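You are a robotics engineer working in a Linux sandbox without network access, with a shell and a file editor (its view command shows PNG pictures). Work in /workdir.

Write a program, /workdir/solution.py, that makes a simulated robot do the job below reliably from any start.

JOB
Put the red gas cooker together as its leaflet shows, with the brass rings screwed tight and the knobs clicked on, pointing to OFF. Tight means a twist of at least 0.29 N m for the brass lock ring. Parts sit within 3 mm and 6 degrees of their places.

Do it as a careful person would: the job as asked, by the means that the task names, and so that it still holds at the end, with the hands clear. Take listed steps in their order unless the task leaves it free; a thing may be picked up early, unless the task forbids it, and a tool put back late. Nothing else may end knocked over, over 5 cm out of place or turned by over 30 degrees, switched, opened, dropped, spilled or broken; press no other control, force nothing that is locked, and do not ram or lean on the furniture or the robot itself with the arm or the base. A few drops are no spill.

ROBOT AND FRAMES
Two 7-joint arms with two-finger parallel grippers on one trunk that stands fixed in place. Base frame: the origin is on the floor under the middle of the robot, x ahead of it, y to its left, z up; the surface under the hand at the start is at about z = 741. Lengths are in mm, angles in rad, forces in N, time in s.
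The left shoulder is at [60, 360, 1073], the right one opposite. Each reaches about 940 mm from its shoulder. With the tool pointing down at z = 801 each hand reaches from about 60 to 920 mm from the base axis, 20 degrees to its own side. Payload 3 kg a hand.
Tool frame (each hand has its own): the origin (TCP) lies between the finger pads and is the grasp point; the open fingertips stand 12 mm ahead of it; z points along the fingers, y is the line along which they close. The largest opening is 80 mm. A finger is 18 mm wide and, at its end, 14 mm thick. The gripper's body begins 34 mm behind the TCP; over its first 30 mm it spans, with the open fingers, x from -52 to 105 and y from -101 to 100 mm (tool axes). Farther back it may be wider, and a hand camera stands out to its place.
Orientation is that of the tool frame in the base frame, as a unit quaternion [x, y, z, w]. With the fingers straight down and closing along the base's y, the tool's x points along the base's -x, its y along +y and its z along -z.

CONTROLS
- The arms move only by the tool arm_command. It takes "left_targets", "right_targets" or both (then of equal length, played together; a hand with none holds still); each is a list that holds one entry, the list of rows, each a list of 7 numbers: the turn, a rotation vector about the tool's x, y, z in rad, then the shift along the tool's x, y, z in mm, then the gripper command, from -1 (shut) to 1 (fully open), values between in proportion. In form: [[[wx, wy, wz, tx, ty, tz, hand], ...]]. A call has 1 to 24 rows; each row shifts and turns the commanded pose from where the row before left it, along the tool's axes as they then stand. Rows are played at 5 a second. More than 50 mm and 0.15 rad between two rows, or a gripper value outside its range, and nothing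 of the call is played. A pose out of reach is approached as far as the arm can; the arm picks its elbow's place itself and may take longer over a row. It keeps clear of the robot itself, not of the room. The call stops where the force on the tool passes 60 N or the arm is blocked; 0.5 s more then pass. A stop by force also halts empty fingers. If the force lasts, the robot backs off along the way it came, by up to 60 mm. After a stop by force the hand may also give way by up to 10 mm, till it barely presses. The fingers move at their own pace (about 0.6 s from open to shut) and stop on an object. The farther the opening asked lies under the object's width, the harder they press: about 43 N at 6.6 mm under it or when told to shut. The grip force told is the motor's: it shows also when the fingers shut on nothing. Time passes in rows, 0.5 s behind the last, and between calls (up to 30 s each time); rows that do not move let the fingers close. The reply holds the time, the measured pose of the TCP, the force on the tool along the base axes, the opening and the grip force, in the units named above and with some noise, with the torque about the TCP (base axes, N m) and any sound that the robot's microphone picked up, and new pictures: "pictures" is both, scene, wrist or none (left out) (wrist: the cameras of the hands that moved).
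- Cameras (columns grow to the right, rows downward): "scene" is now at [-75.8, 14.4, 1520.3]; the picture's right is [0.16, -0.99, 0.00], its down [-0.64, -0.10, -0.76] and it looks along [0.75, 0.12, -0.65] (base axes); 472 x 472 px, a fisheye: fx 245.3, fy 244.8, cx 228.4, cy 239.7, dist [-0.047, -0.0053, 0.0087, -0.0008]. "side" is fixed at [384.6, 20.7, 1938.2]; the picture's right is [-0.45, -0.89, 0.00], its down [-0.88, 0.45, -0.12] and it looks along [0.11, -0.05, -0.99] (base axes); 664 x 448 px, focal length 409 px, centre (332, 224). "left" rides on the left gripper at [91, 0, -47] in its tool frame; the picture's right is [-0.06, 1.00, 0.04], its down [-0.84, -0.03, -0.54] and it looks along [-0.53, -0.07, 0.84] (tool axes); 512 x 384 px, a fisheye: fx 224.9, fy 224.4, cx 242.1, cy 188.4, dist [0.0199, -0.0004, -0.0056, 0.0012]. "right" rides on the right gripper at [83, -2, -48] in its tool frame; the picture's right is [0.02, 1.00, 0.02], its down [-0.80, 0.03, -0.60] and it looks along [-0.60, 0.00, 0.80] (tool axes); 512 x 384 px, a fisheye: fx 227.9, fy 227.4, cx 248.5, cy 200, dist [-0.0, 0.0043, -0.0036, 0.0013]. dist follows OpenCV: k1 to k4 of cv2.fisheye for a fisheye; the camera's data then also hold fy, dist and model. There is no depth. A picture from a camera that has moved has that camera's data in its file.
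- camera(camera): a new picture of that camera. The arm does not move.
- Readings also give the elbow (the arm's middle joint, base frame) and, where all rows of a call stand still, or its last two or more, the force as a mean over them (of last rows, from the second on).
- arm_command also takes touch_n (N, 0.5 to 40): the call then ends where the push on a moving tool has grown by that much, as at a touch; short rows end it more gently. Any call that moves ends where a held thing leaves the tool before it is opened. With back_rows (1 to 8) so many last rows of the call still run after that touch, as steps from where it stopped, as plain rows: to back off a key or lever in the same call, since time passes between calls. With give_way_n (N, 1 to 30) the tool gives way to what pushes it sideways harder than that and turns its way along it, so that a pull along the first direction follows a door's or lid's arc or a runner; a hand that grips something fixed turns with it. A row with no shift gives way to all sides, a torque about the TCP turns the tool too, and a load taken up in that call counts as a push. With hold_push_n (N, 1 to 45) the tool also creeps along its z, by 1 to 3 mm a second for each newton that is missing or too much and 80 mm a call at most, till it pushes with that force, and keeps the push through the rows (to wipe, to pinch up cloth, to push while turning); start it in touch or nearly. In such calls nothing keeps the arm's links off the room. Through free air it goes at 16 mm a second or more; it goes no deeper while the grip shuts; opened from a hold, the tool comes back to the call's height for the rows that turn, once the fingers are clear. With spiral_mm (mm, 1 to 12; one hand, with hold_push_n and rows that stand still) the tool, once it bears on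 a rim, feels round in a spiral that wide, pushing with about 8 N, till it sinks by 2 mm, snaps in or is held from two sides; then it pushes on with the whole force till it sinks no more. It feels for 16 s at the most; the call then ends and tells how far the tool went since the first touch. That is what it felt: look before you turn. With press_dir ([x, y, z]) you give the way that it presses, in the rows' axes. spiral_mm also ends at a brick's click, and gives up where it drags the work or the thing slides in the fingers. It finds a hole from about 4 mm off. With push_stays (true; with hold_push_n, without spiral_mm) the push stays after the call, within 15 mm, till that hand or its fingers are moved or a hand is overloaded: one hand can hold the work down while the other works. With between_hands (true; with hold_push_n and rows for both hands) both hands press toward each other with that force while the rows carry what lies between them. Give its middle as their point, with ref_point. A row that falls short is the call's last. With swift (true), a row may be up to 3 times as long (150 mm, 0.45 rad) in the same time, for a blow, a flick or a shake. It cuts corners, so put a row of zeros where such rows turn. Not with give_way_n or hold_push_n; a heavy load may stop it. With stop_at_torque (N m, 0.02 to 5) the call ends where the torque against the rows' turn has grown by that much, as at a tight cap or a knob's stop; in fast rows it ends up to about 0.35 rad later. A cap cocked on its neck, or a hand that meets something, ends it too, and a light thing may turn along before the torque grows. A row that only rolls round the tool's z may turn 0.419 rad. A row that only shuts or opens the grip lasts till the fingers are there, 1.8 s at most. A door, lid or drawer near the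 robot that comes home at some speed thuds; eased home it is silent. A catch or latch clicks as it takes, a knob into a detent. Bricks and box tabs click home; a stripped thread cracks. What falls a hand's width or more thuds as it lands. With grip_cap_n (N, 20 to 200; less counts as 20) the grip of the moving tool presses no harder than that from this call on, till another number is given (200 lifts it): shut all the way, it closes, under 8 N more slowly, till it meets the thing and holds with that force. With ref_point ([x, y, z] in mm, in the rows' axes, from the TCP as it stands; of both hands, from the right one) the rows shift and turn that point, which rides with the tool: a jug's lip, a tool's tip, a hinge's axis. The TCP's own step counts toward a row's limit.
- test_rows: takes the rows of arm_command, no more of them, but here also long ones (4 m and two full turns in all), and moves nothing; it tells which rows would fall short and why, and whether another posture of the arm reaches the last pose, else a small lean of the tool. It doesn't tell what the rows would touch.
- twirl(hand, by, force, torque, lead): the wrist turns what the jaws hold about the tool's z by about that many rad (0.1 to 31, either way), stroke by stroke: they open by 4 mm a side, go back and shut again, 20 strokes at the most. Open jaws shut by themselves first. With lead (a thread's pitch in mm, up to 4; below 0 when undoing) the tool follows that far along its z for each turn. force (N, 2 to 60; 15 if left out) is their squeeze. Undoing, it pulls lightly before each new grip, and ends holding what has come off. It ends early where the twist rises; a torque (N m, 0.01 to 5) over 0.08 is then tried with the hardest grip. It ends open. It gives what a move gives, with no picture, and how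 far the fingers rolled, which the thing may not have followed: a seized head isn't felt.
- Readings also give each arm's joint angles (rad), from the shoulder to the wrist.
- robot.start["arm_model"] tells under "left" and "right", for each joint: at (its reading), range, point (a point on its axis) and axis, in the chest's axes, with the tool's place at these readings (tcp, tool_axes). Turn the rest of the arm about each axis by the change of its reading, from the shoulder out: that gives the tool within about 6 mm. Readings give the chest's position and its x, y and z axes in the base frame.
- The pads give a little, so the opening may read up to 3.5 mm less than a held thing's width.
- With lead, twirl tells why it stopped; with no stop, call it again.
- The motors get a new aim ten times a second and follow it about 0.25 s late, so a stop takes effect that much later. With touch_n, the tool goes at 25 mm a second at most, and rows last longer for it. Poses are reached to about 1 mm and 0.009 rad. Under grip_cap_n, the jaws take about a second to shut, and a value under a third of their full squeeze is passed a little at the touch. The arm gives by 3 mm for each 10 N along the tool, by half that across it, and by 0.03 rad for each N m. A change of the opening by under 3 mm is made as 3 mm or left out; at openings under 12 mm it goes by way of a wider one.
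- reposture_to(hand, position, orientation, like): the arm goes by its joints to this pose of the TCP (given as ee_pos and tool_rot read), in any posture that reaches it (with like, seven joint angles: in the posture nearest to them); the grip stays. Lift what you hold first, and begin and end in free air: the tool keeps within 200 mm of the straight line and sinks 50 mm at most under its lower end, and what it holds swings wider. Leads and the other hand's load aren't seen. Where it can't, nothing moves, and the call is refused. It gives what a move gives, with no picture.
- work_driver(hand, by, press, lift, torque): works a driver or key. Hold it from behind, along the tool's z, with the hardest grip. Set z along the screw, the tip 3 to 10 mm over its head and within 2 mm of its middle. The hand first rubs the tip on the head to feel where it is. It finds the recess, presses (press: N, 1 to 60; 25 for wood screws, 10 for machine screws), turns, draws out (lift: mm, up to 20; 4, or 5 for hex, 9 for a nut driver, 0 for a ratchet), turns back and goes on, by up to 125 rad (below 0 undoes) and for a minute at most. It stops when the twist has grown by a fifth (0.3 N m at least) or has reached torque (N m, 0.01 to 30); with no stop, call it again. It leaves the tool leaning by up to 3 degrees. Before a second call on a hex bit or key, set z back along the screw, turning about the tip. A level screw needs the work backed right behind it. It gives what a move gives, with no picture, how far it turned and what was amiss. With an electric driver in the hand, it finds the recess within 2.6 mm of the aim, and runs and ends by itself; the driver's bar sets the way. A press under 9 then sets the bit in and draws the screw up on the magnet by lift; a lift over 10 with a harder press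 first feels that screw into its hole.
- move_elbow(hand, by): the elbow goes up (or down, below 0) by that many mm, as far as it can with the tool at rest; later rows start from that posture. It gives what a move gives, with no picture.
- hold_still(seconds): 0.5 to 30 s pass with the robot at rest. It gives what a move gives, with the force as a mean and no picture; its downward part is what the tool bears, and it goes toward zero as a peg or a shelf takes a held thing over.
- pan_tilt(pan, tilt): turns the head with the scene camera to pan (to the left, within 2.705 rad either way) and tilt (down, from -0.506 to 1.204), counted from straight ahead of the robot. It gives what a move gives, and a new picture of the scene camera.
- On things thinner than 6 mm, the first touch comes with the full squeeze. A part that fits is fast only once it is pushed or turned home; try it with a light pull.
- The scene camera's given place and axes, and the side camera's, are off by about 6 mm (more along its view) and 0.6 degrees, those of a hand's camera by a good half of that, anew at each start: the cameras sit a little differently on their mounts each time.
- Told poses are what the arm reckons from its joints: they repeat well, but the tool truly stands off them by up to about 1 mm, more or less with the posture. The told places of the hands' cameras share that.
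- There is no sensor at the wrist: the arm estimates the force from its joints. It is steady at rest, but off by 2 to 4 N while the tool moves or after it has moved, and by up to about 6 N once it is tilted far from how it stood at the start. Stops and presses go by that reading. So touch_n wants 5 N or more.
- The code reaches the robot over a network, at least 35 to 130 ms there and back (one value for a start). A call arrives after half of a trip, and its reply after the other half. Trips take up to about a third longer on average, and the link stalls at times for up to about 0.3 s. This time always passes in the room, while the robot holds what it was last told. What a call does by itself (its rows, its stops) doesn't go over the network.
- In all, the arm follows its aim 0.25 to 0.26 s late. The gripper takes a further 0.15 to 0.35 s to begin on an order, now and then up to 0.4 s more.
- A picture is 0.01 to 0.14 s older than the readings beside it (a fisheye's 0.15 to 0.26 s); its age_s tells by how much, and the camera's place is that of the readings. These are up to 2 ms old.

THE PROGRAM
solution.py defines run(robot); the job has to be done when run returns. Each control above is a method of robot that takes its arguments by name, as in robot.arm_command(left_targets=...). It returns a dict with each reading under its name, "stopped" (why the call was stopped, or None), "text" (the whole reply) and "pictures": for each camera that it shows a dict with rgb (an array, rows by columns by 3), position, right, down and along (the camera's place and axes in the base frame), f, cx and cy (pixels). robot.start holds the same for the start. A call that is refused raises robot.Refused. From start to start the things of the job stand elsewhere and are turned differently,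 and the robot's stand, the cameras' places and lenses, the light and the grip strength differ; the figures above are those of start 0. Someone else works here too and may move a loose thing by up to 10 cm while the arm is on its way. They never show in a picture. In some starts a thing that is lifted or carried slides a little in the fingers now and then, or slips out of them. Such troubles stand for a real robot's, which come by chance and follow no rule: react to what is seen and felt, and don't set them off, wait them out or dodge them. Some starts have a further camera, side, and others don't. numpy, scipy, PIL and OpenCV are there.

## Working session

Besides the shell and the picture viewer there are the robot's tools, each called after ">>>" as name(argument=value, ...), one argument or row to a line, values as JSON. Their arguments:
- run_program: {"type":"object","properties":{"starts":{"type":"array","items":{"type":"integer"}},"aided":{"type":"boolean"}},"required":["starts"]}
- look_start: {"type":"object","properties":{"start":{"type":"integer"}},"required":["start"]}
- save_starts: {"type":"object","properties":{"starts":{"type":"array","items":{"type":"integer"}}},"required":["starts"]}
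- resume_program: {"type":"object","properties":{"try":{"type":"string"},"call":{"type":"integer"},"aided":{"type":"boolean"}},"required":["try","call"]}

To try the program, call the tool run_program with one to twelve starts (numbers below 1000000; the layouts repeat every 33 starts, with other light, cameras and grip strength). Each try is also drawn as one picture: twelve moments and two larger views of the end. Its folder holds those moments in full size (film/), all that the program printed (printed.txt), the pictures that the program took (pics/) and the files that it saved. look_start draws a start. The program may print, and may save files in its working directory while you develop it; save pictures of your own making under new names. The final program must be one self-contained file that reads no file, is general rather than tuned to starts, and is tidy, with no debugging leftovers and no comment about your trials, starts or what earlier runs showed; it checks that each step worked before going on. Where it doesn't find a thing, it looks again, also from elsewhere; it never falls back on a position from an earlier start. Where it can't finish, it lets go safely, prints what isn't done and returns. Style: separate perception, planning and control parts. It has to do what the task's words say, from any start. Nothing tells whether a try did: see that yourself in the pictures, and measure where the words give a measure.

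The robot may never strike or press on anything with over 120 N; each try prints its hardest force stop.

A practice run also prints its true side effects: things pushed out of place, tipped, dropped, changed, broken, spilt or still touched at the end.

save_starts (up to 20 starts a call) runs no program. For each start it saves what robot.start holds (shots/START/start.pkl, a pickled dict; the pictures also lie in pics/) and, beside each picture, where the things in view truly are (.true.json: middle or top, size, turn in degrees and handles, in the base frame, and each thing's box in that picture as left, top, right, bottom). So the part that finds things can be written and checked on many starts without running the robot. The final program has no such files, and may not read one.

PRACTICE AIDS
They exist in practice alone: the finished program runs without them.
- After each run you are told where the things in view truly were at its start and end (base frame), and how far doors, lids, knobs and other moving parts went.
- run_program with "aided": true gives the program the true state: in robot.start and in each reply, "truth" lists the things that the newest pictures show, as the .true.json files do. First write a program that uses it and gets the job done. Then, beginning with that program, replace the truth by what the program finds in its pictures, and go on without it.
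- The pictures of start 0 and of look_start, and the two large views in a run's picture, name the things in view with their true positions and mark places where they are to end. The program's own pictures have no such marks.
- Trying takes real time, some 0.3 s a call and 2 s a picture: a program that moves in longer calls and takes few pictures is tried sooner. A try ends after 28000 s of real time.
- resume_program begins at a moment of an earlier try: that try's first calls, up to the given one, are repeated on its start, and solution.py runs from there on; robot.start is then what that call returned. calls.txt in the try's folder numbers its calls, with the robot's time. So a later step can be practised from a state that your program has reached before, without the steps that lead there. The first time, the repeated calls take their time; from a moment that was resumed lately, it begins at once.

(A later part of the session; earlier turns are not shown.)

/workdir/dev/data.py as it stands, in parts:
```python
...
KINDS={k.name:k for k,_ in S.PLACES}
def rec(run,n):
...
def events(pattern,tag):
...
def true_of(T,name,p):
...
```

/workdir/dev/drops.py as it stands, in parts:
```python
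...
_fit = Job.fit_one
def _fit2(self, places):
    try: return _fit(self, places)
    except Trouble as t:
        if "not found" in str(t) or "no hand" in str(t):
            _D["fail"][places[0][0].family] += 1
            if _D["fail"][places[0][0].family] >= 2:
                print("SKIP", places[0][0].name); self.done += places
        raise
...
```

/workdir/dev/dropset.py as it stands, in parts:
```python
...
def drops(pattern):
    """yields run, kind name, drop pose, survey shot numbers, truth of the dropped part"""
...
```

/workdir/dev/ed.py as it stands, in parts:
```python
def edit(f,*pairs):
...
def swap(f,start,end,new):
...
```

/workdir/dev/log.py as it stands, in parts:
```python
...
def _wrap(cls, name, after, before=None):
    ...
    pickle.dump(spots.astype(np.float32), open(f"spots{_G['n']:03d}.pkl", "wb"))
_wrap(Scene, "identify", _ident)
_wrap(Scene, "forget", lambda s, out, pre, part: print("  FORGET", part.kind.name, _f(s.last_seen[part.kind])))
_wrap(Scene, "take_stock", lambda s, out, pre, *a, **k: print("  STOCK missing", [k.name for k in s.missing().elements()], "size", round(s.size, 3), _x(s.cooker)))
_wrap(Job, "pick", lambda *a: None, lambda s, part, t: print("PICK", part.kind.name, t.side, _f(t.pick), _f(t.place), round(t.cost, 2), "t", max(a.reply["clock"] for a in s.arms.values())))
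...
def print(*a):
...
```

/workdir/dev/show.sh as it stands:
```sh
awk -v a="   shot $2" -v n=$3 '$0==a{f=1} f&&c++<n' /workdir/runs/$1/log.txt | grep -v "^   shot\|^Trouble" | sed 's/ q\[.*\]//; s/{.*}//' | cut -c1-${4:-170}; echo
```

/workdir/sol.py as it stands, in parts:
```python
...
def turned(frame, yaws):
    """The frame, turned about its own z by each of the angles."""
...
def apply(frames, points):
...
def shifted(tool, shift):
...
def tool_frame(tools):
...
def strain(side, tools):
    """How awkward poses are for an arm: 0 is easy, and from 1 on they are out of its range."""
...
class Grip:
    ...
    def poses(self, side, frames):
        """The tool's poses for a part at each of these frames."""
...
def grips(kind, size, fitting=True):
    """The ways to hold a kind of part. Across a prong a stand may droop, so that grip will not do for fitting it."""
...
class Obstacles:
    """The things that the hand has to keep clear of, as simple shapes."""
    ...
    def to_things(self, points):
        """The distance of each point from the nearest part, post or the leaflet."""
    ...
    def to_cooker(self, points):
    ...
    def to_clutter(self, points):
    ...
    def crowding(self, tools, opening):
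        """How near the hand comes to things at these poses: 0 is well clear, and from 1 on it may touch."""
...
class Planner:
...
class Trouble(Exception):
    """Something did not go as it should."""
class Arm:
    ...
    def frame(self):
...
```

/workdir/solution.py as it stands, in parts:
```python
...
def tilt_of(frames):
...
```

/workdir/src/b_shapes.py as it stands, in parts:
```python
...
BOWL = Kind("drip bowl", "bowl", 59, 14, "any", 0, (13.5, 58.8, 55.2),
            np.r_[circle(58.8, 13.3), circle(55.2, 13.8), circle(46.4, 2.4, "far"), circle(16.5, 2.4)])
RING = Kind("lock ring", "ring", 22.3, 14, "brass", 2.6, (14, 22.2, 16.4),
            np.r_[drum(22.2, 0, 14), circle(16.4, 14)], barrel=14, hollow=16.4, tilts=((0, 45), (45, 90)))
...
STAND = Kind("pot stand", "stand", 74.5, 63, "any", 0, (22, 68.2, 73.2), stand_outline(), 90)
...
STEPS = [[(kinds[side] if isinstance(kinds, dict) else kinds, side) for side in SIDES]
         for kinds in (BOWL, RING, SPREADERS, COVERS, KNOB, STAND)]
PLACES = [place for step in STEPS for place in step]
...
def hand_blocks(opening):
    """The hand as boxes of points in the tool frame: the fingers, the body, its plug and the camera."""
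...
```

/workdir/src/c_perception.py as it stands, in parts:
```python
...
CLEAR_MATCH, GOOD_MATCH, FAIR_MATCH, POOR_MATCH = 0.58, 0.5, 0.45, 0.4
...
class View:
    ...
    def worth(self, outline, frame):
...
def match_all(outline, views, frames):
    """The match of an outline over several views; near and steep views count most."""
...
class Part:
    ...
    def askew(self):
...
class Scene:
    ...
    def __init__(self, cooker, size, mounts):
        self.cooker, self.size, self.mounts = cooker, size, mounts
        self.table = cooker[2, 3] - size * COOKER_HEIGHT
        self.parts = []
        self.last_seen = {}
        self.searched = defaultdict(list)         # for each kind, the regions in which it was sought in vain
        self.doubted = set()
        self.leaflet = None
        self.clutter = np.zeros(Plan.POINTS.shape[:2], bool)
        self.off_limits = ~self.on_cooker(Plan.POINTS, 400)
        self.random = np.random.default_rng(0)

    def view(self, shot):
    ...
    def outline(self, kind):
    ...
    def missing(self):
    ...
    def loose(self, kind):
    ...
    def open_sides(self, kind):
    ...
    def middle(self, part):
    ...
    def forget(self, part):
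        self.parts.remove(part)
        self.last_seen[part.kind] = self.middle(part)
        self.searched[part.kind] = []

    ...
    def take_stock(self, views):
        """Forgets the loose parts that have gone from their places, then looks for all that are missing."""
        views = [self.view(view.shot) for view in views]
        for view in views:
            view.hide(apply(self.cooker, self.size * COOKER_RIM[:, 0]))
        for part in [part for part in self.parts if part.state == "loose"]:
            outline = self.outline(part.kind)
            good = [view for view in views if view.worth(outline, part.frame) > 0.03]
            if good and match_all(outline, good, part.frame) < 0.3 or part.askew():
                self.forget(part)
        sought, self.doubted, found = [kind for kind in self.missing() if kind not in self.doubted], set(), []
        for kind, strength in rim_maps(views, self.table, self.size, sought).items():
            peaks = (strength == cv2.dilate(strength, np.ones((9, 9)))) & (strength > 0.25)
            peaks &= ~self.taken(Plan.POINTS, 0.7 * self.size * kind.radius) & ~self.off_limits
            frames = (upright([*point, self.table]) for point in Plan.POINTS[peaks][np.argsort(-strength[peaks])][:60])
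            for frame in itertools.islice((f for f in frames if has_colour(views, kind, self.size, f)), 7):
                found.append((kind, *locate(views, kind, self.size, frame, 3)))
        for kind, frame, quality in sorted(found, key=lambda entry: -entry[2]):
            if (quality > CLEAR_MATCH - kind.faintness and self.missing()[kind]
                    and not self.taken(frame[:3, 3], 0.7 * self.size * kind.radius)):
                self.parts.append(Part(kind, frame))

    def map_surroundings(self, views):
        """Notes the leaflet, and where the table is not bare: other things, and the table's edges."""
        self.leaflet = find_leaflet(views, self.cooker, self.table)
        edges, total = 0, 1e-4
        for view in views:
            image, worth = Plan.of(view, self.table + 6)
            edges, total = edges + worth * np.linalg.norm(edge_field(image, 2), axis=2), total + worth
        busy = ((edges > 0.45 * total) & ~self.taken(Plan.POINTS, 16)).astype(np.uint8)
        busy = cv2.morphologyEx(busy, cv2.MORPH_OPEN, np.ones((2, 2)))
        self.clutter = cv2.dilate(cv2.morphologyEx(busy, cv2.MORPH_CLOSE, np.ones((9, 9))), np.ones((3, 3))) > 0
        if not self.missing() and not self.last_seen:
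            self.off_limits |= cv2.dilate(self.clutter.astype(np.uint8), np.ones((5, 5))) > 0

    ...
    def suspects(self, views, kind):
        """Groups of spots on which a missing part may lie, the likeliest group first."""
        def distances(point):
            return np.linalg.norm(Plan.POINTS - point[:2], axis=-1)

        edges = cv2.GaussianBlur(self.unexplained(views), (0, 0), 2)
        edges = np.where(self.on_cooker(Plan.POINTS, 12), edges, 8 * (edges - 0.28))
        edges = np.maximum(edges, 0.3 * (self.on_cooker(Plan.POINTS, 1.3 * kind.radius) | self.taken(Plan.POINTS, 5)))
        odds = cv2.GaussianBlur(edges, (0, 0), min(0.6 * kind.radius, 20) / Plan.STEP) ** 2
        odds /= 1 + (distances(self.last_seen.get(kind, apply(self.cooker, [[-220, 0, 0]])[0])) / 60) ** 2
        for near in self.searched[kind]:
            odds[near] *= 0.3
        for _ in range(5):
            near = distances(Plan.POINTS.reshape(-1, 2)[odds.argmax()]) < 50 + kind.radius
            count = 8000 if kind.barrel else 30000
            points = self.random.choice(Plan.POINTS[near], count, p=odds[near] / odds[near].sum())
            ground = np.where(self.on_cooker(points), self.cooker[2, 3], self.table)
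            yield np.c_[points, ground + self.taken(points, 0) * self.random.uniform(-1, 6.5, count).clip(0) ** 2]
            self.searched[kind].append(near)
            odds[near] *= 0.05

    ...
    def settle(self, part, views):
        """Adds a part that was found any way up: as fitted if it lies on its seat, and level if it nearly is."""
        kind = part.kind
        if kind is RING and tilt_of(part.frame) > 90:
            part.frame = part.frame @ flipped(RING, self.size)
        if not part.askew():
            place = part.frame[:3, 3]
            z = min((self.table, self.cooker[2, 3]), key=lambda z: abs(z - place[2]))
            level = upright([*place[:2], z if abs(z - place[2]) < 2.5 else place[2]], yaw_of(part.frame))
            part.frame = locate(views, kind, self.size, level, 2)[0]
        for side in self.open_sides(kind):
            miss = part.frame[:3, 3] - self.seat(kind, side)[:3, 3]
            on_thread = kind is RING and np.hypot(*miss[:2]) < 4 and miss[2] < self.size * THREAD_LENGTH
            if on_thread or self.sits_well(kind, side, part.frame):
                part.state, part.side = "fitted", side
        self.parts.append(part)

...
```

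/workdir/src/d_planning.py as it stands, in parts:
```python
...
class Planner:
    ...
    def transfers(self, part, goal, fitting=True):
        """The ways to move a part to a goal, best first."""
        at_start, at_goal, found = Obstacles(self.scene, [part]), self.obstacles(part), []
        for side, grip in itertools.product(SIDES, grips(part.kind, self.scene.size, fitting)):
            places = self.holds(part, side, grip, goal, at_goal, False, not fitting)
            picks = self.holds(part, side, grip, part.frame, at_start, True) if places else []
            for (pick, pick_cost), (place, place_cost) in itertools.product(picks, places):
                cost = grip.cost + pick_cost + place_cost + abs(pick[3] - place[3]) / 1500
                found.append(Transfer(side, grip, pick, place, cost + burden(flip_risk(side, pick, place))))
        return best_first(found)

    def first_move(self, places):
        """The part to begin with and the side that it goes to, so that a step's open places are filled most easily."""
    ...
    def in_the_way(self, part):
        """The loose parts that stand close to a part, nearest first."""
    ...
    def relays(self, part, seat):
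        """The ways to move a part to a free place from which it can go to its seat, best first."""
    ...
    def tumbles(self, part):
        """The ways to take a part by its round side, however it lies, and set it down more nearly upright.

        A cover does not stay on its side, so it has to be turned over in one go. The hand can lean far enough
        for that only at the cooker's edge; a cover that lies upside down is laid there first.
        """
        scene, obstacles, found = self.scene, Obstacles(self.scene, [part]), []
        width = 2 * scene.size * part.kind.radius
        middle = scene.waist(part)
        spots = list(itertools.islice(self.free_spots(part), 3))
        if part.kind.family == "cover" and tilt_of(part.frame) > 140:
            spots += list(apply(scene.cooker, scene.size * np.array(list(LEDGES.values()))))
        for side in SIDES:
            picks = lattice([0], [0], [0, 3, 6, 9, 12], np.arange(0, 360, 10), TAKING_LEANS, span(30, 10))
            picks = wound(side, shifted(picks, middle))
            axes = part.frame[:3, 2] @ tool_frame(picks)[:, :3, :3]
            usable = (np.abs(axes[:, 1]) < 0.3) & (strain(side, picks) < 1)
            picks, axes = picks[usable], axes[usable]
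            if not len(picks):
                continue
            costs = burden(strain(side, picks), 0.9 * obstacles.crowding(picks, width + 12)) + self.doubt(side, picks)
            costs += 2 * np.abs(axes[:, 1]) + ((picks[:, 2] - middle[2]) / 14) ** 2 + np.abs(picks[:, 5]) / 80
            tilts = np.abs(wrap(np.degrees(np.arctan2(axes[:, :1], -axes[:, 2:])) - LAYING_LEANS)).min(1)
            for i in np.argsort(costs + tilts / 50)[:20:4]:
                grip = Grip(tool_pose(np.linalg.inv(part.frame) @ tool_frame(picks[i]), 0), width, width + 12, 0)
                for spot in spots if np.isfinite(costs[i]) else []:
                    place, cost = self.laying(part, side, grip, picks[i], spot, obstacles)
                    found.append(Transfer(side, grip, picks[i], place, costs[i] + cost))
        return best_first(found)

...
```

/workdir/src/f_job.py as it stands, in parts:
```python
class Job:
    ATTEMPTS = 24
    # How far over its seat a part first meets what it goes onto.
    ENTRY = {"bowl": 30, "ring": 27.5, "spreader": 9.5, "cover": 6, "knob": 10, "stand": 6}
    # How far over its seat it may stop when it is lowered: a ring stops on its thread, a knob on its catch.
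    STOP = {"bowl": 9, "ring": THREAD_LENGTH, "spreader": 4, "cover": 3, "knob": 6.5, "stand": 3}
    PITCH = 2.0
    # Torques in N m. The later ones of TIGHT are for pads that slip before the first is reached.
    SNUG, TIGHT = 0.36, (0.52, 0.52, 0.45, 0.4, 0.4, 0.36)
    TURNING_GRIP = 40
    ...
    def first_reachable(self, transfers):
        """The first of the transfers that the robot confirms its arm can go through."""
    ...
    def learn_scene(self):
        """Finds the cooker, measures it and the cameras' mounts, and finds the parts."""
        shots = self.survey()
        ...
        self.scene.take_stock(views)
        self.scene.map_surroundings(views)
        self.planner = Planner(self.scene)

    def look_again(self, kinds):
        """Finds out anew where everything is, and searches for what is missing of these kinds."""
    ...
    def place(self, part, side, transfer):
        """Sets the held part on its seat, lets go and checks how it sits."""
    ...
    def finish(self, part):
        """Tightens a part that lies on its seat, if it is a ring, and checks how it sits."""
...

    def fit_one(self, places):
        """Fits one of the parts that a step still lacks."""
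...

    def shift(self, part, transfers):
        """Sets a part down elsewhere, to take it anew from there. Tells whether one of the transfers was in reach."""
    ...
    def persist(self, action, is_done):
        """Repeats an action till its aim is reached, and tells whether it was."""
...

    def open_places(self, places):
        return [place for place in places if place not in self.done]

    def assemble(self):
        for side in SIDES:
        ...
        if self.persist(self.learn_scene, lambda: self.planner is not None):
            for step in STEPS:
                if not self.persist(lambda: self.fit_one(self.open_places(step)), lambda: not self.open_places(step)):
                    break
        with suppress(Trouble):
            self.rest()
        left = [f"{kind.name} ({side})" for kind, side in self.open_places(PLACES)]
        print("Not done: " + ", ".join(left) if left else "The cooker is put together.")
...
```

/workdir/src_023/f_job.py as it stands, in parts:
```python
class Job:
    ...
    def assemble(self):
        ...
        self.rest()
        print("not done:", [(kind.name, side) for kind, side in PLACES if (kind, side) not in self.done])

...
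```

```bash
cd /workdir/dev && python story.py '031_start1[12]*' 420 | tail -70
```

```text
11 bowl p DROP #23@-37,-238,-49/T0 I26(e1,T0) p DROP #35@31,-366,-25/T0 p2
11 ring p DROP #53@-66,-114,6/T0 I56(e1,T0) p2
11 sprea p DROP #75@-152,-85,-44/T0 p DROP #84@-175,-26,-49/T0 I87(e53,T91) p #96@-214,105,-45/T0 p2
11 cover p DROP #113@-186,-38,-50/T0 p the large burner cover lies upsi #122@-168,14,-50/T180 p the large burner cover lies upsi #131@-168,14,-50/T180 p the large burner cover lies upsi #140@-168,14,-50/T180 p the large burner cover lies upsi #149@-168,14,-50/T180 p the large burner cover lies upsi #158@-168,14,-50/T180 p the large burner cover lies upsi #167@-168,14,-50/T180 p the large burner cover lies upsi #176@-168,14,-5
12 bowl p DROP #23@-36,133,7/T0 I26(e1,T0) p2
12 sprea p DROP #54@-70,-170,10/T0 I57(e1,T0) p DROP #66@-40,-23,15/T9 I69(e1,T9) p #78@-243,17,-43/T0 p2
12 cover p DROP #96@-148,-111,-49/T0 p DROP #105@-46,7,5/T0 I108(e0,T0) p stop #118@-45,6,5/T0 I121(e1,T7) p #130@-242,16,-49/T0 p2 stop #144@-241,14,-49/T0 p stop SLIP #154@-192,27,-49/T0 p stop #164@-191,25,-49/T0 p stop #174@-188,26,-49/T0 p stop #184@-189,26,-49/T0 p stop #194@-189,26,-49/T0 p stop #204@-189,27,-49/T0 p stop #215@-188,27,-49/T0 p stop #225@-187,27,-49/T0 p stop #235@-187,26,-49/T0 p stop #245@-188,28,-49/
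13 bowl p missed #23@-125,336,-51/T0 I26(e1,T0) p DROP #35@-57,133,12/T6 I38(e2,T6) p DROP #47@20,94,7/T0 I50(e1,T0,fit) p
13 ring p DROP #66@5,78,25/T52 I69(e1,T54) p #78@-195,-49,-51/T0 p DROP #87@-78,-115,7/T0 I90(e1,T0) p COOKER p
13 sprea p DROP #120@-226,63,-46/T0 p2 DROP #133@-83,-89,12/T0 I136(e0,T0) p
13 cover p DROP #150@-92,-71,8/T3 I153(e1,T0) p DROP #162@-39,-3,6/T180 i I168(e0,T179) p #177@-83,-120,6/T180 I180(e1,T178) p #189@-305,-8,-52/T0 p2
13 knob p DROP #206@-100,15,13/T0 i I212(e1,T0) p2 SLIP #225@-227,99,-45/T0 p
13 stand p DROP #238@13,-339,-25/T0 p DROP #247@-11,-270,-25/T0 p2
14 bowl p DROP #23@-152,-290,-53/T0 p missed #32@-209,-265,-53/T0 I35(e1,T0) p DROP #44@23,96,7/T0 I47(e1,T0,fit) p
14 ring p DROP #63@? p DROP #72@? I75(e1086,T22) p #84@? p2
14 sprea p2 DROP #108@-99,74,11/T0 I111(e1,T0) p
14 cover p DROP #124@-63,-118,5/T0 I127(e1,T0) p DROP #136@-24,-104,16/T154 I139(e1,T153) p #148@-328,-72,-54/T0 p2
14 knob p DROP #165@-299,-223,-47/T0 p DROP #174@-176,-72,-47/T129 I177(e2,T129) p #186@-299,-88,-47/T0 p2
14 stand p2 DROP #207@25,134,40/T8 I210(e2,T10) p DROP #220@22,114,33/T0 I223(e0,T0) p2 stop #235@-253,-59,-26/T0 p
15 bowl p DROP #23@-123,-282,-52/T0 p DROP #32@-30,-155,7/T0 I35(e2,T0) p2
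15 ring p2 DROP #58@-262,-174,-52/T0 p DROP #67@? p
15 sprea p DROP #81@-141,-9,-40/T14 I84(e2,T15) p #93@-289,-52,-47/T0 p DROP #102@-50,62,21/T19 I105(e1,T19) p #114@-294,-54,-47/T0 p2
15 cover p DROP #132@11,89,49/T12 I135(e0,T12) p2 missed #146@-250,126,-53/T0 I149(e1,T0) p2 DROP #162@-235,123,-54/T0 p
15 knob p DROP #175@-77,42,18/T0 I178(e1,T0,fit) notseat #188@-77,42,18/T0 I191(e1,T0) p DROP #200@-77,42,18/T0 I203(e2,T0,fit) p
15 stand p DROP #218@24,-100,39/T0 I221(e1,T0) p DROP #230@21,-95,32/T0 I233(e1,T0,fit) p
16 bowl p gone #23@-76,281,-50/T0 p DROP #32@2,-19,12/T5 I35(e1,T5) p DROP #44@25,1,8/T0 I47(e0,T0) p2
16 ring p2 DROP #69@? p DROP #78@-7,77,24/T135 I81(e1,T45) p SLIP #90@-195,129,-50/T180 p
16 sprea p DROP #104@21,92,34/T0 I107(e2,T0,fit) p DROP #118@-22,-81,22/T152 I121(e0,T153) p #130@-245,31,-36/T90 I133(e1,T90) p SLIP #142@-242,28,-36/T90 I145(e1,T90) p #154@-235,46,-45/T0 p
16 cover p DROP #168@-44,-27,10/T12 I171(e0,T12) p SLIP #180@-180,62,-52/T0 p DROP #189@20,-92,45/T0 I192(e1,T0,fit) p
16 knob p DROP #207@-90,11,13/T0 I210(e1,T0) p2 DROP #223@-147,19,-44/T0 p
16 stand p DROP #237@39,244,-1/T34 I240(e1,T33) p DROP #249@23,121,39/T8 I252(e1,T7) p2
17 bowl p DROP #23@-69,-225,-20/T41 I26(e1,T41) p DROP #35@5,-341,-26/T0 I38(e123,T23) p2
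17 ring p DROP #57@8,-350,-26/T0 I60(e481,T0) p DROP #69@-17,6,7/T0 I72(e1,T0) p #81@-350,112,-52/T0 p gone #90@-319,163,-52/T0 p2
17 sprea p DROP #109@0,78,31/T41 I112(e1,T42) p #121@-326,30,-46/T0 p DROP #130@-64,11,12/T0 I133(e1,T0) p2
17 cover p2 DROP #156@-151,-96,-54/T0 p met #165@-151,-96,-53/T0 I168(e2,T16) p met #177@-152,-95,-53/T0 I180(e4,T179) p met #189@-151,-96,-53/T0 I192(e1,T14) p met #201@-150,-95,-53/T0 I204(e1,T26) p met #213@-153,-95,-53/T0 I216(e3,T178) p SLIP #225@-128,-122,-53/T0 I228(e1,T25) NOHAND #236@-143,-158,-45/T0
17 cover p DROP #246@-96,-116,6/T0 I249(e1,T0) p
17 knob p DROP #262@-78,-43,19/T0 I265(e1,T0,fit) p DROP #276@-258,-14,-45/T0 p
17 stand p DROP #290@21,95,33/T0 I293(e2,T0,fit) p
18 bowl p DROP #23@-66,-230,-47/T0 p2 DROP #36@-12,-230,-48/T0 p
18 ring p DROP #49@23,-356,-24/T0 I52(e303,T18) p #61@-198,-156,-48/T0 p DROP #70@-53,-117,7/T0 I73(e1,T0) p2
18 sprea p DROP #92@-92,-15,10/T0 I95(e1,T0) p2
18 cover p DROP #112@-189,88,-49/T0 p DROP #121@-50,74,13/T19 i I127(e1,T18) p #136@-397,-77,-49/T0 p2
18 knob p DROP #153@-295,-9,-42/T0 p2 DROP #166@-70,39,16/T0 I169(e0,T0) p
18 stand p DROP #183@43,352,-24/T180 i5 p DROP #207@43,353,-24/T180 I210(e576,T34) p i5 NOTFOUND i5 NOTFOUND SKIP
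19 bowl p DROP #23@-237,-110,-43/T0 p DROP #32@-1,17,11/T5 i I38(e1,T5) p2 SLIP #53@-293,350,-47/T0 p SLIP #62@-256,306,-47/T0 p
19 ring p DROP #76@-16,77,16/T18 i I82(e1,T19) p #91@-333,-140,-47/T0 p DROP #100@-125,-108,-47/T0 p2
19 sprea p DROP #119@-125,1,-43/T0 p DROP #128@-24,60,25/T0 i3 I140(e1,T0) p2
19 cover p DROP #157@-21,-84,16/T24 i5 p DROP #181@-83,142,6/T180 i I187(e389,T84) I190(e235,T25) p #199@-83,143,6/T180 i4 I214(e130,T15) p #223@-83,142,6/T180 i5 p i5 NOTFOUND i2 I282(e1,T177) p #291@-308,-92,-48/T0 p notseat #303@-5,95,25/T40 i5 NOTFOUND SKIP
19 knob p DROP #335@-55,191,-39/T90 I338(e1,T91)
19 stand p NOHAND #347@-55,191,-39/T90 I350(e0,T89) NOHAND SKIP #358@-55,192,-39/T90 p DROP #367@-55,191,-39/T90 i I373(e148,T33) p DROP #382@10,83,30/T0 i I388(e0,T0) p2
20 bowl p DROP #23@-99,-275,-53/T0 p2 DROP #36@-20,20,17/T12 I39(e1,T12) p
20 ring p2 gone #58@23,97,11/T0 p
20 sprea p DROP #72@22,96,34/T0 I75(e2,T0,fit) p DROP #86@-145,-2,-47/T0 p2
20 cover p2 DROP #105@-89,-43,11/T17 I108(e1,T16) p #117@-271,17,-54/T0 p DROP #126@-131,-33,-54/T0 NOHAND #134@-130,-32,-54/T0 NOHAND SKIP #142@-131,-34,-54/T0
20 knob p #151@-274,14,-46/T0 p2 DROP #164@-76,-41,19/T0 I167(e2,T0) p DROP #176@-78,-42,19/T0 I179(e2,T0,fit) notseat #189@-78,-42,19/T0 I192(e1,T0,fit) notseat #202@-78,-42,19/T0 I205(e1,T0,fit) notseat #215@-78,-42,19/T0 I218(e1,T0,fit) notseat #228@-78,-42,19/T0 I231(e1,T0,fit) notseat #241@-79,-42,19/T0 I244(e1,T0) p
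20 stand p DROP #257@24,108,37/T4 I260(e3,T0) p DROP #269@22,95,33/T0 I272(e1,T0,fit) p
```

```bash
cd /workdir/dev && cat > t_nh.py <<'E'
from data import *
run,n,name=sys.argv[1],int(sys.argv[2]),sys.argv[3]
sh,sc,T=rec(run,n)
views=[sc.view(rec(run,k)[0]) for k in range(n-7,n+1)]
sc.take_stock(views); sc.map_surroundings(views)
print(sc.size,[(p.kind.name,p.state,S.apply(np.linalg.inv(sc.cooker),[p.frame[:3,3]])[0].round()) for p in sc.parts])
pl=S.Planner(sc)
for part in sc.loose(KINDS[name]):
    ob=S.Obstacles(sc,[part])
    for side in S.SIDES:
        for g in S.grips(part.kind,sc.size):
            tools=g.poses(side,S.turned(part.frame,np.arange(0,360,10)))
            st=np.maximum(S.strain(side,tools),S.strain(side,S.shifted(tools,110*S.UP))); cr=ob.crowding(tools,g.opening)
            i=np.argmin(np.maximum(st,cr)); pts=S.apply(S.tool_frame(tools[i]),np.concatenate(S.hand_blocks(g.opening)))
            print(side,g.tool.round(),tools[i].round(),st[i].round(2),cr[i].round(2),'things',ob.to_things(pts).min().round(1),'cooker',ob.to_cooker(pts).min().round(1),'clutter',ob.to_clutter(pts).min().round(1))
E
python t_nh.py 031_start120 126 'small burner cover'; sh show.sh 031_start120 126 12
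```

```text
1.061318043784986 [('large burner cover', 'fitted', array([21., 94., 39.])), ('lock ring', 'fitted', array([22., 95.,  2.])), ('pot stand', 'loose', array([ 96., 327., -61.])), ('knob', 'loose', array([-198.,  121.,  -60.])), ('pot stand', 'loose', array([  58., -313.,  -60.])), ('knob', 'loose', array([-150.,  -65.,  -60.])), ('drip bowl', 'fitted', array([20., 95., -0.])), ('drip bowl', 'fitted', array([ 21., -96.,  -0.])), ('lock ring', 'fitted', array([ 22., -96.,   2.])), ('large flame spreader', 'fitted', array([21., 95., 21.])), ('small flame spreader', 'fitted', array([ 21., -96.,  21.])), ('small burner cover', 'loose', array([-132.,  -35.,  -60.]))]
left [ 0.  0. 14.  0.  0.  0.] [659. -55. 758. 180.   0.  -0.] 0.2 1.87 things -7.5 cooker -3.4 clutter 89.1
left [ 0.  0. 16.  0. 12.  0.] [659. -55. 759.  10.  12.   0.] 0.22 1.49 things -3.1 cooker -3.0 clutter 89.9
left [ 0.  0. 17.  0. 22.  0.] [659. -55. 760.  20.  22.   0.] 0.34 1.52 things -2.9 cooker -3.5 clutter 91.1
left [ 0.  0. 17.  0. 30.  0.] [659. -55. 760.  20.  30.   0.] 0.57 1.51 things 0.9 cooker -3.3 clutter 91.4
left [ 0.  0. 17.  0. 38.  0.] [659. -55. 760.  20.  38.   0.] 0.8 1.56 things -0.5 cooker -3.9 clutter 91.9
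right [ 0.  0. 14.  0.  0.  0.] [ 659.  -55.  758. -180.    0.   -0.] 0.0 1.87 things -7.5 cooker -3.4 clutter 89.1
right [ 0.  0. 16.  0. 12.  0.] [659. -55. 759.  10.  12.   0.] 0.0 1.49 things -3.1 cooker -3.0 clutter 89.9
right [ 0.  0. 17.  0. 22.  0.] [659. -55. 760.  20.  22.   0.] 0.22 1.52 things -2.9 cooker -3.5 clutter 91.1
right [ 0.  0. 17.  0. 30.  0.] [659. -55. 760.  20.  30.   0.] 0.55 1.51 things 0.9 cooker -3.3 clutter 91.4
right [ 0.  0. 17.  0. 38.  0.] [659. -55. 760.  20.  38.   0.] 0.88 1.56 things -0.5 cooker -3.9 clutter 91.9
  COOKER True [0.78] [-0.8 -1.5 -0.0 -0.0 0.0 0.1]
  STOCK missing [] size 1.061 [790.6 -25.2 802.9 -0.0 0.0 -1.2]
  FORGET small burner cover [658.7 -55.4 749.3]
TROUBLE no hand can take the small burner cover
   1200.8 r to [751.3 -424.8 1014.0 -179.7 -0.1 -0.2] e [0.0 0.1 0.1 0.1 -0.0 -0.1] F [0.3 0.9 0.7] Tz 0.1 w 80.0/80  
   1201.6 r to [751.3 -424.8 1014.0 -179.7 -0.1 -0.2] e [0.0 0.1 0.1 0.1 -0.0 -0.1] F [0.3 0.8 0.5] Tz 0.1 w 80.0/80   
   1202.3 r to [751.3 -424.8 1014.0 -179.7 -0.1 -0.2] e [0.0 0.1 0.1 0.1 -0.0 -0.1] F [0.2 1.0 0.5] Tz 0.09 w 80.0/80   
   1205.5 r to [430.0 -480.0 1060.0 -180.0 0.0 0.0] e [0.0 1.1 1.2 -0.1 0.2 -0.2] F [1.1 1.0 0.0] Tz 0.07 w 80.0/80  
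   1207.3 l to [470.0 400.0 1030.0 180.0 0.0 0.0] e [0.3 -0.1 0.2 0.1 -0.2 -0.1] F [0.7 -0.3 -0.1] Tz 0.01 w 79.8/80  
```

```bash
cd /workdir/dev && grep -n "IDENT\|band\|^DROP\|^PICK\|TROUBLE" ../runs/031_start119/log.txt | awk '/cover/{f=1} f' | head -90 | cut -c1-170
```

```text
769:PICK small burner cover right [538.4 -20.2 762.4 -150.0 22.0 -0.0] [793.6 -56.7 853.5 -1.4 22.0 -0.0] 0.22 t 1377.8
780:DROP small burner cover [781.3 -55.3 897.1 -9.0 22.2 -0.1]
781:TROUBLE dropped small burner cover
813:   band (0, 35) q 0.25 ev -44 T37 [948.0 -65.8 763.9] colour False
814:   band (35, 80) q 0.48 ev -1 T79 [926.5 -37.3 764.6] colour False
815:   band (100, 180) q 0.55 ev 9 T99 [929.5 -40.0 761.9] colour False
817:IDENT small burner cover [956.5 -51.1 746.0] False TRUE [('[753.0 -53.0 816.0]', 24)]
824:   band (0, 35) q 0.25 ev -63 T12 [906.6 -151.7 753.6] colour False
825:   band (35, 80) q 0.42 ev -34 T81 [892.5 -154.2 769.3] colour False
826:   band (100, 180) q 0.41 ev -57 T99 [895.1 -154.6 766.0] colour False
828:IDENT small burner cover [952.7 -149.8 746.0] False TRUE [('[753.0 -53.0 816.0]', 24)]
835:   band (0, 35) q 0.45 ev -14 T30 [922.6 -139.0 779.7] colour False
836:   band (35, 80) q 0.44 ev -15 T75 [911.1 -183.5 765.8] colour False
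837:   band (100, 180) q 0.30 ev -45 T93 [919.1 -179.2 768.8] colour False
839:IDENT small burner cover [893.2 -175.6 750.0] False TRUE [('[753.0 -53.0 816.0]', 24)]
847:   band (0, 35) q 0.33 ev -11 T43 [932.9 48.4 763.1] colour False
848:   band (35, 80) q 0.36 ev -5 T49 [920.1 33.0 766.8] colour False
849:   band (100, 180) q 0.35 ev -10 T131 [921.5 50.5 770.2] colour False
851:IDENT small burner cover [956.7 35.5 746.0] False TRUE [('[753.0 -53.0 816.0]', 24)]
859:   band (0, 35) q 0.35 ev -29 T37 [1001.8 -101.1 765.3] colour False
860:   band (35, 80) q 0.33 ev -57 T39 [1004.1 -100.4 763.2] colour False
861:   band (100, 180) q 0.41 ev -40 T90 [945.4 -57.2 765.7] colour False
863:IDENT small burner cover [1028.1 -83.0 746.0] False TRUE [('[753.0 -53.0 816.0]', 24)]
865:PICK large burner cover left [579.9 230.5 762.5 150.0 22.0 0.0] [797.3 117.7 853.5 -1.4 22.0 -0.0] 0.16 t 1550.0
876:DROP large burner cover [797.2 117.5 901.6 -1.9 21.6 0.2]
877:TROUBLE dropped large burner cover
908:   band (0, 35) q 0.39 ev -31 T32 [923.4 -68.1 771.3] colour False
909:   band (35, 80) q 0.45 ev -34 T80 [948.9 -76.5 771.6] colour False
910:   band (100, 180) q 0.51 ev -3 T100 [945.9 -76.9 771.8] colour False
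912:IDENT large burner cover [959.8 -31.0 746.0] False TRUE [('[697.0 175.0 806.0]', 180)]
919:   band (0, 35) q 0.25 ev -59 T16 [960.8 -134.5 757.1] colour False
920:   band (35, 80) q 0.56 ev 2 T84 [926.7 -137.9 782.0] colour False
921:   band (100, 180) q 0.60 ev -9 T96 [929.0 -133.4 776.0] colour False
923:IDENT large burner cover [967.8 -131.1 746.0] [926.7 -137.9 782.0] T84 loose TRUE [('[697.0 175.0 806.0]', 180)]
930:   band (0, 35) q 0.70 ev 46 T25 [752.6 -52.8 816.2] colour True
931:   band (35, 80) q 0.63 ev 28 T28 [751.2 -53.6 814.3] colour True
932:   band (100, 180) q 0.53 ev 7 T155 [751.3 -52.7 813.6] colour True
934:IDENT small burner cover [757.7 -70.1 811.9] [752.6 -52.8 816.2] T25 loose TRUE [('[753.0 -53.0 816.0]', 24)]
935:PICK small burner cover right [752.0 -52.8 817.9 -150.0 0.0 -10.0] [520.0 0.0 762.7 -180.0 -20.0 0.0] 1.54 t 1659.0
977:   band (0, 35) q 0.26 ev -88 T39 [997.6 -83.3 768.4] colour False
978:   band (35, 80) q 0.55 ev 2 T86 [931.8 -135.5 776.1] colour False
979:   band (100, 180) q 0.54 ev -23 T91 [933.2 -135.2 776.2] colour False
981:IDENT large burner cover [952.1 -134.5 746.0] False TRUE [('[697.0 175.0 806.0]', 180)]
988:   band (0, 35) q 0.38 ev -37 T36 [921.1 -65.5 768.2] colour False
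989:   band (35, 80) q 0.52 ev -20 T83 [953.0 -73.0 775.2] colour False
990:   band (100, 180) q 0.48 ev -20 T97 [941.5 -76.8 774.5] colour False
992:IDENT large burner cover [958.6 -40.5 746.0] False TRUE [('[697.0 175.0 806.0]', 180)]
999:   band (0, 35) q 0.38 ev -31 T32 [930.3 -138.0 778.9] colour False
1000:   band (35, 80) q 0.49 ev 3 T64 [919.9 -139.1 788.8] colour False
1001:   band (100, 180) q 0.49 ev -4 T106 [920.3 -146.9 791.8] colour False
1003:IDENT large burner cover [909.0 -182.5 747.4] False TRUE [('[697.0 175.0 806.0]', 180)]
1010:   band (0, 35) q 0.32 ev -43 T37 [993.3 -53.6 771.7] colour False
1011:   band (35, 80) q 0.34 ev -40 T37 [993.6 -53.5 771.5] colour False
1012:   band (100, 180) q 0.59 ev -14 T95 [930.1 -132.1 776.3] colour False
1014:IDENT large burner cover [1022.5 -127.1 746.0] False TRUE [('[697.0 175.0 806.0]', 180)]
1022:   band (0, 35) q 0.32 ev -11 T47 [917.0 37.1 771.0] colour False
1023:   band (35, 80) q 0.27 ev -26 T43 [924.7 47.8 768.8] colour False
1024:   band (100, 180) q 0.26 ev -58 T129 [921.8 51.1 769.3] colour False
1026:IDENT large burner cover [959.3 29.6 746.0] [805.5 113.4 842.0] T15 loose TRUE [('[697.0 175.0 806.0]', 180)]
1033:PICK large burner cover left [805.2 113.2 840.6 -10.0 32.0 0.0] [460.0 80.0 763.2 150.0 40.0 0.0] 1.36 t 1830.9
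1074:   band (0, 35) q 0.85 ev 109 T1 [463.1 78.9 759.1] colour False
1075:   band (35, 80) q 0.85 ev 108 T4 [463.2 78.7 758.3] colour False
1076:   band (100, 180) q 0.82 ev 132 T179 [463.0 78.8 756.6] colour False
1078:IDENT large burner cover [458.8 74.9 746.0] False TRUE [('[697.0 175.0 806.0]', 180)]
1085:   band (0, 35) q 0.85 ev 109 T1 [463.2 78.8 758.6] colour False
1086:   band (35, 80) q 0.84 ev 106 T1 [463.1 78.8 758.6] colour False
1087:   band (100, 180) q 0.82 ev 131 T179 [463.2 78.8 756.0] colour False
1089:IDENT large burner cover [459.1 74.4 746.0] False TRUE [('[697.0 175.0 806.0]', 180)]
1097:   band (0, 35) q 0.31 ev -47 T32 [939.3 -62.5 763.9] colour False
1098:   band (35, 80) q 0.43 ev -1 T79 [932.2 -36.7 771.8] colour False
1099:   band (100, 180) q 0.54 ev 11 T99 [931.1 -40.8 773.1] colour False
1101:IDENT large burner cover [961.0 -50.4 746.0] False TRUE [('[697.0 175.0 806.0]', 180)]
1108:   band (0, 35) q 0.20 ev -45 T38 [1008.5 -98.0 770.3] colour False
1109:   band (35, 80) q 0.59 ev 7 T84 [929.8 -137.5 778.1] colour False
1110:   band (100, 180) q 0.55 ev -27 T93 [931.7 -130.0 775.0] colour False
1112:IDENT large burner cover [957.7 -152.1 746.0] False TRUE [('[697.0 175.0 806.0]', 180)]
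1120:   band (0, 35) q 0.34 ev -8 T49 [923.3 44.6 769.9] colour False
1121:   band (35, 80) q 0.33 ev -12 T43 [924.5 42.9 766.8] colour False
1122:   band (100, 180) q 0.31 ev -21 T131 [921.6 46.5 768.2] colour False
1124:IDENT large burner cover [952.1 46.7 746.0] False TRUE [('[697.0 175.0 806.0]', 180)]
1126:PICK small burner cover right [520.9 -0.1 762.5 -180.0 22.0 0.0] [793.1 -56.7 853.2 -1.5 22.0 -0.0] 0.25 t 2033.0
1176:   band (0, 35) q 0.85 ev 108 T2 [463.2 78.8 758.4] colour False
1177:   band (35, 80) q 0.85 ev 109 T2 [463.2 78.9 758.5] colour False
1178:   band (100, 180) q 0.82 ev 132 T179 [463.1 78.9 755.9] colour False
1180:IDENT large burner cover [458.0 74.0 746.0] False TRUE [('[697.0 175.0 806.0]', 180)]
1187:   band (0, 35) q 0.29 ev -62 T21 [924.2 506.8 758.3] colour False
1188:   band (35, 80) q 0.45 ev -24 T64 [894.8 545.2 770.8] colour False
1189:   band (100, 180) q 0.47 ev -19 T116 [882.5 557.3 770.4] colour False
1191:IDENT large burner cover [845.0 505.5 746.0] False TRUE [('[697.0 175.0 806.0]', 180)]
1198:   band (0, 35) q 0.24 ev -86 T37 [656.8 573.8 765.8] colour False
```

```bash
cd /workdir && for r in runs/02[5-9]_* runs/03*_*; do echo "$r $(grep -m1 STOCK $r/log.txt | cut -c1-90)"; done | grep -v "missing \[\]"; grep -m3 -n "IDENT\|STOCK" runs/031_start119/log.txt | cut -c1-150
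```

```text
runs/031_start119   STOCK missing ['lock ring'] size 0.964 [774.6 30.3 800.0 0.0 0.0 -0.9]
36:  STOCK missing ['lock ring'] size 0.964 [774.6 30.3 800.0 0.0 0.0 -0.9]
78:  STOCK missing [] size 0.964 [774.5 30.0 800.0 0.0 0.0 -0.9]
118:  STOCK missing ['drip bowl'] size 0.964 [774.8 30.2 799.9 0.0 0.0 -1.0]
```

```bash
cd /workdir/dev && cat > t_fit.py <<'E'
from data import *
for run,n,pick,l in events(sys.argv[1],'STOCK'):
    sh,sc,T=rec(run,n)
    if sc is None or sh.tool[2,3]<980: continue
    tops=[p for p in sc.parts if p.state=='fitted' and p.kind not in (S.BOWL,S.RING) and not (p.kind.family=='spreader' and any(o.kind.family=='cover' and o.side==p.side for o in sc.parts))]
    if not tops: continue
    recs=[rec(run,k) for k in range(n-7,n+1)]
    views=[sc.view(r[0]) for r in recs]; T=[t for r in recs for t in r[2]]
    out=[]
    for p in tops:
        o=sc.outline(p.kind); good=[v for v in views if v.worth(o,p.frame)>0.03]
        t=true_of(T,p.kind.name,p.frame[:3,3]); e=np.linalg.norm(np.array(t['centre'][:2])-p.frame[:2,3]) if t else -1
        out.append('%s %.2f%s'%(p.kind.family[:2],S.match_all(o,good,p.frame),' e%.0f'%e if e>3 else ''))
    print(run[-2:],n,' '.join(out),end=' | ')
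E
python t_fit.py '031_start11[23489]' | fold -w 220 | head -40
```

```text
12 96 sp 0.77 sp 0.81 | 12 105 sp 0.71 sp 0.05 e29 | 12 118 sp 0.53 sp 0.12 e30 | 12 130 sp 0.76 sp 0.07 e29 | 12 144 co 0.80 sp 0.06 e30 | 12 154 co 0.84 sp 0.11 e30 | 12 164 co 0.77 sp 0.07 e31 | 12 174 co 0.80 sp 0.06
 e30 | 12 184 co 0.78 sp 0.15 e29 | 12 194 co 0.80 sp 0.05 e30 | 12 204 co 0.77 sp 0.06 e30 | 12 215 co 0.67 sp 0.14 e30 | 12 225 co 0.78 sp 0.07 e29 | 12 235 co 0.82 sp 0.08 e31 | 12 245 co 0.84 sp 0.12 e30 | 12 255 co 
0.79 sp 0.06 e29 | 12 264 co 0.85 sp 0.05 e30 | 12 274 co 0.73 sp 0.14 e31 | 12 285 co 0.64 sp 0.06 e29 | 12 294 co 0.85 sp 0.03 e30 | 12 304 co 0.75 sp 0.12 e30 | 12 314 co 0.80 sp 0.04 e30 | 13 133 sp 0.84 | 13 150 sp 
0.84 sp 0.73 | 13 162 sp 0.43 e4 sp 0.79 | 13 177 sp 0.35 e5 sp 0.78 | 13 189 sp 0.38 e4 sp 0.76 | 13 206 co 0.76 co 0.77 | 13 225 co 0.79 co 0.83 kn 0.77 | 13 238 co 0.73 co 0.79 kn 0.77 kn 0.78 | 13 247 co 0.79 co 0.78
 kn 0.80 kn 0.76 | 14 108 sp 0.74 | 14 124 sp 0.88 sp 0.79 | 14 136 sp 0.80 sp 0.77 | 14 148 sp 0.72 sp 0.69 | 14 165 co 0.82 co 0.82 | 14 174 co 0.86 co 0.84 | 14 186 co 0.86 co 0.73 | 14 207 co 0.67 kn 0.76 st 0.62 co 
0.71 kn 0.76 | 14 220 co 0.60 kn 0.69 st 0.63 co 0.73 kn 0.79 | 14 235 co 0.88 kn 0.80 st 0.62 co 0.68 kn 0.75 | 18 112 sp 0.85 sp 0.80 | 18 121 sp 0.86 sp 0.83 | 18 136 sp 0.89 sp 0.78 | 18 153 co 0.77 co 0.85 | 18 166 
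co 0.85 co 0.78 kn 0.79 | 18 183 co 0.80 co 0.78 kn 0.78 kn 0.78 | 18 207 co 0.74 co 0.68 kn 0.70 kn 0.75 | 18 222 co 0.75 co 0.71 kn 0.76 kn 0.72 st 0.62 | 18 245 co 0.70 co 0.74 kn 0.78 kn 0.75 st 0.57 | 19 157 sp 0.73
 sp 0.84 | 19 181 sp 0.78 sp 0.46 e8 | 19 199 sp 0.78 sp 0.56 e7 | 19 223 sp 0.74 sp 0.28 e337 | 19 250 sp 0.31 e336 co 0.81 | 19 273 sp 0.32 e336 co 0.80 | 19 291 sp 0.39 e337 co 0.46 e7 | 19 303 sp 0.13 e339 co 0.79 | 
19 326 sp 0.11 e339 co 0.81 | 19 335 sp 0.06 e339 co 0.83 | 19 347 sp 0.12 e339 co 0.80 | 19 358 sp 0.11 e339 co 0.79 | 19 367 sp 0.25 e339 co 0.83 | 19 382 sp 0.22 e339 co 0.81 | 
```

```bash
cd /workdir && cat dev/ed.py && cp -r src src_031 && cat > /tmp/e1.py <<'E'
import sys; sys.path.insert(0,'/workdir/dev')
from ed import *
edit('c_perception.py',
('''        self.last_seen = {}
''','''        self.lost = {}                            # for each kind, the part that was last lost sight of
'''),
('''        self.last_seen[part.kind] = self.middle(part)
''','''        self.lost[part.kind] = part
'''),
('''        for part in [part for part in self.parts if part.state == "loose"]:
''','''        for part in [part for part in self.parts if part.state == "loose" and not part.askew()]:
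'''),
(''' < 0.3 or part.askew():''',''' < 0.3:'''),
('''not self.missing() and not self.last_seen:''','''not self.missing() and not self.lost:'''),
('''        odds /= 1 + (distances(self.last_seen.get(kind, apply(self.cooker, [[-220, 0, 0]])[0])) / 60) ** 2
''','''        last_seen = self.middle(self.lost[kind]) if kind in self.lost else apply(self.cooker, [[-220, 0, 0]])[0]
        odds /= 1 + (distances(last_seen) / 60) ** 2
'''),
('''        """Adds a part that was found any way up: as fitted if it lies on its seat, and level if it nearly is."""
        kind = part.kind
''','''        """Adds a part that was found any way up, as level if it nearly is.

        On its seat it counts as fitted if it was set down there, or if tightening a ring will press it home.
        """
        kind = part.kind
'''),
('''        for side in self.open_sides(kind):
            miss = part.frame[:3, 3] - self.seat(kind, side)[:3, 3]
''','''        was_set_down = kind in self.lost and self.lost[kind].state == "fitted"
        for side in self.open_sides(kind) if was_set_down or kind in (BOWL, RING) else []:
            miss = part.frame[:3, 3] - self.seat(kind, side)[:3, 3]
'''),
('''    def map_surroundings(self, views):
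''','''    def looks_disturbed(self, views, part):
        """Whether a fitted part no longer shows well where it was, though nothing lies on it."""
        offsets = [(other.frame - part.frame)[:3, 3] for other in self.parts]
        covered = part.kind is not STAND and any(np.hypot(x, y) < 30 and z > 0 for x, y, z in offsets)
        return not covered and match_all(self.outline(part.kind), views, part.frame) < GOOD_MATCH

    def map_surroundings(self, views):
'''))
edit('f_job.py',
('ATTEMPTS = 24','ATTEMPTS = 18                                 # for each part'),
('''        self.planner = Planner(self.scene)
''','''        self.planner = Planner(self.scene)
        self.unsure = bool(self.scene.missing())
'''),
('''        scene.map_surroundings(views)
        self.unsure = False
''','''        for part in scene.parts if kinds.isdisjoint(scene.missing()) else []:
            if (part.kind, part.side) in self.done and scene.looks_disturbed(views, part):
                self.done.remove((part.kind, part.side))
        scene.map_surroundings(views)
        self.unsure = False
'''),
('''    def open_places(self, places):
        return [place for place in places if place not in self.done]

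''',''),
('''            for step in STEPS:
                if not self.persist(lambda: self.fit_one(self.open_places(step)), lambda: not self.open_places(step)):
''','''            for count in range(len(PLACES)):
                if not self.persist(self.fit_one, lambda: len(self.done) > count):
'''),
('''for kind, side in self.open_places(PLACES)]''','''for kind, side in PLACES if (kind, side) not in self.done]'''))
swap('f_job.py','    def fit_one(self, places):','    def shift(self, part, transfers):','''    def open_places(self):
        """The places that the first unfinished step lacks."""
        return next(filter(None, ([place for place in step if place not in self.done] for step in STEPS)))

    def fit_one(self):
        """Fits the next part, or makes it easier to take."""
        scene, planner = self.scene, self.planner
        kinds = {kind for kind, _ in self.open_places()}
        if self.unsure or not kinds.isdisjoint(scene.missing()):
            self.look_again(kinds)
        places = self.open_places()
        for part in scene.parts:
            if (part.kind, part.side) in places:
                return self.finish(part)
        if not any(scene.loose(kind) for kind, _ in places):
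            raise Trouble(f"the {places[0][0].name} was not found")
        part, side = planner.first_move(places)
        transfer = self.first_reachable(planner.transfers(part, scene.seat(part.kind, side)))
        if transfer:
            self.pick(part, transfer)
            self.place(part, side, transfer)
            return self.finish(part)
        for other in [part] + planner.in_the_way(part):
            seat = scene.seat(other.kind, side if other is part else scene.open_sides(other.kind)[0])
            if self.shift(other, planner.relays(other, seat)) or self.shift(other, planner.tumbles(other)):
                return
        scene.forget(part)
        raise Trouble(f"no hand can take the {part.kind.name}")

''')
edit('d_planning.py',
('''        """The ways to move a part to a goal, best first."""
''','''        """The ways to move a part to a goal, best first. A small part has to stand level for that."""
        if part.askew() and part.kind.barrel:
            return []
'''),
('''        scene, obstacles, found = self.scene, Obstacles(self.scene, [part]), []
        width = 2''','''        if not part.kind.barrel:
            return []
        scene, obstacles, found = self.scene, Obstacles(self.scene, [part]), []
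        width = 2'''))
E
python /tmp/e1.py; sed -i 's/_f(s.last_seen\[part.kind\])/_f(s.middle(part))/' dev/log.py; grep -n "last_seen" src/*.py dev/*.py; grep -n "def swap" -A8 dev/ed.py | head -12; sed -n '/def fit_one/,/def put_back/p' src/f_job.py
```

```text
def edit(f,*pairs):
    f='/workdir/src/'+f if '/' not in f else f
    s=open(f).read()
    for a,b in pairs:
        assert s.count(a)==1,(s.count(a),a)
        s=s.replace(a,b)
    open(f,'w').write(s)
def swap(f,start,end,new):
    f='/workdir/src/'+f if '/' not in f else f
    s=open(f).read(); assert s.count(start)==1,(s.count(start),start); a=s.index(start); b=s.index(end,a+1) if end else len(s)
    open(f,'w').write(s[:a]+new+s[b:])
src/c_perception.py:521:        last_seen = self.middle(self.lost[kind]) if kind in self.lost else apply(self.cooker, [[-220, 0, 0]])[0]
src/c_perception.py:522:        odds /= 1 + (distances(last_seen) / 60) ** 2
dev/t_sus.py:10:            R=[rec(run,i) for i in range(n-7,n+1)]; sc=rec(run,n+1)[1]; sc.off_limits=s0.off_limits; k=KINDS[name]; sc.last_seen[k]=at
8:def swap(f,start,end,new):
9-    f='/workdir/src/'+f if '/' not in f else f
10-    s=open(f).read(); assert s.count(start)==1,(s.count(start),start); a=s.index(start); b=s.index(end,a+1) if end else len(s)
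11-    open(f,'w').write(s[:a]+new+s[b:])
    def fit_one(self):
        """Fits the next part, or makes it easier to take."""
        scene, planner = self.scene, self.planner
        kinds = {kind for kind, _ in self.open_places()}
        if self.unsure or not kinds.isdisjoint(scene.missing()):
            self.look_again(kinds)
        places = self.open_places()
        for part in scene.parts:
            if (part.kind, part.side) in places:
                return self.finish(part)
        if not any(scene.loose(kind) for kind, _ in places):
            raise Trouble(f"the {places[0][0].name} was not found")
        part, side = planner.first_move(places)
        transfer = self.first_reachable(planner.transfers(part, scene.seat(part.kind, side)))
        if transfer:
            self.pick(part, transfer)
            self.place(part, side, transfer)
            return self.finish(part)
        for other in [part] + planner.in_the_way(part):
            seat = scene.seat(other.kind, side if other is part else scene.open_sides(other.kind)[0])
            if self.shift(other, planner.relays(other, seat)) or self.shift(other, planner.tumbles(other)):
                return
        scene.forget(part)
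        raise Trouble(f"no hand can take the {part.kind.name}")

    def shift(self, part, transfers):
        """Sets a part down elsewhere, to take it anew from there. Tells whether one of the transfers was in reach."""
        transfer = self.first_reachable(transfers)
        if not transfer:
            return False
        self.pick(part, transfer)
        self.go(shifted(transfer.place, 30 * UP))
        self.arm.feel(shifted(transfer.place, -1 * UP))
        part.state, part.frame = "loose", tool_frame(transfer.place) @ self.load.frame
        self.release(part, transfer.grip)
        if tilt_of(part.frame) > 0.5:
            self.scene.forget(part)
        return True

    def put_back(self):
```

```bash
cd /workdir && cat > /tmp/e2.py <<'E'
import sys; sys.path.insert(0,'/workdir/dev')
from ed import *
edit('f_job.py',
('''        if tilt_of(part.frame) > 0.5:
            self.scene.forget(part)
''','''        if tilt_of(part.frame) > 0.5:
            self.scene.forget(part)
            self.unsure = True
'''))
edit('/workdir/dev/drops.py',
('''def _fit2(self, places):
    try: return _fit(self, places)
''','''def _fit2(self):
    places = self.open_places()
    try: return _fit(self)
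'''))
edit('/workdir/dev/log.py',
('''_wrap(Scene, "identify", _ident)
''','''_wrap(Scene, "identify", _ident)
_wrap(Scene, "looks_disturbed", lambda s, out, pre, views, part: out and print("TROUBLE looks disturbed", part.kind.name, part.side))
'''))
E
python /tmp/e2.py; python dev/build.py log drops; rm -rf runs/00* runs/025* runs/026*; wc -l solution.py
```

```text
2131 solution.py
```

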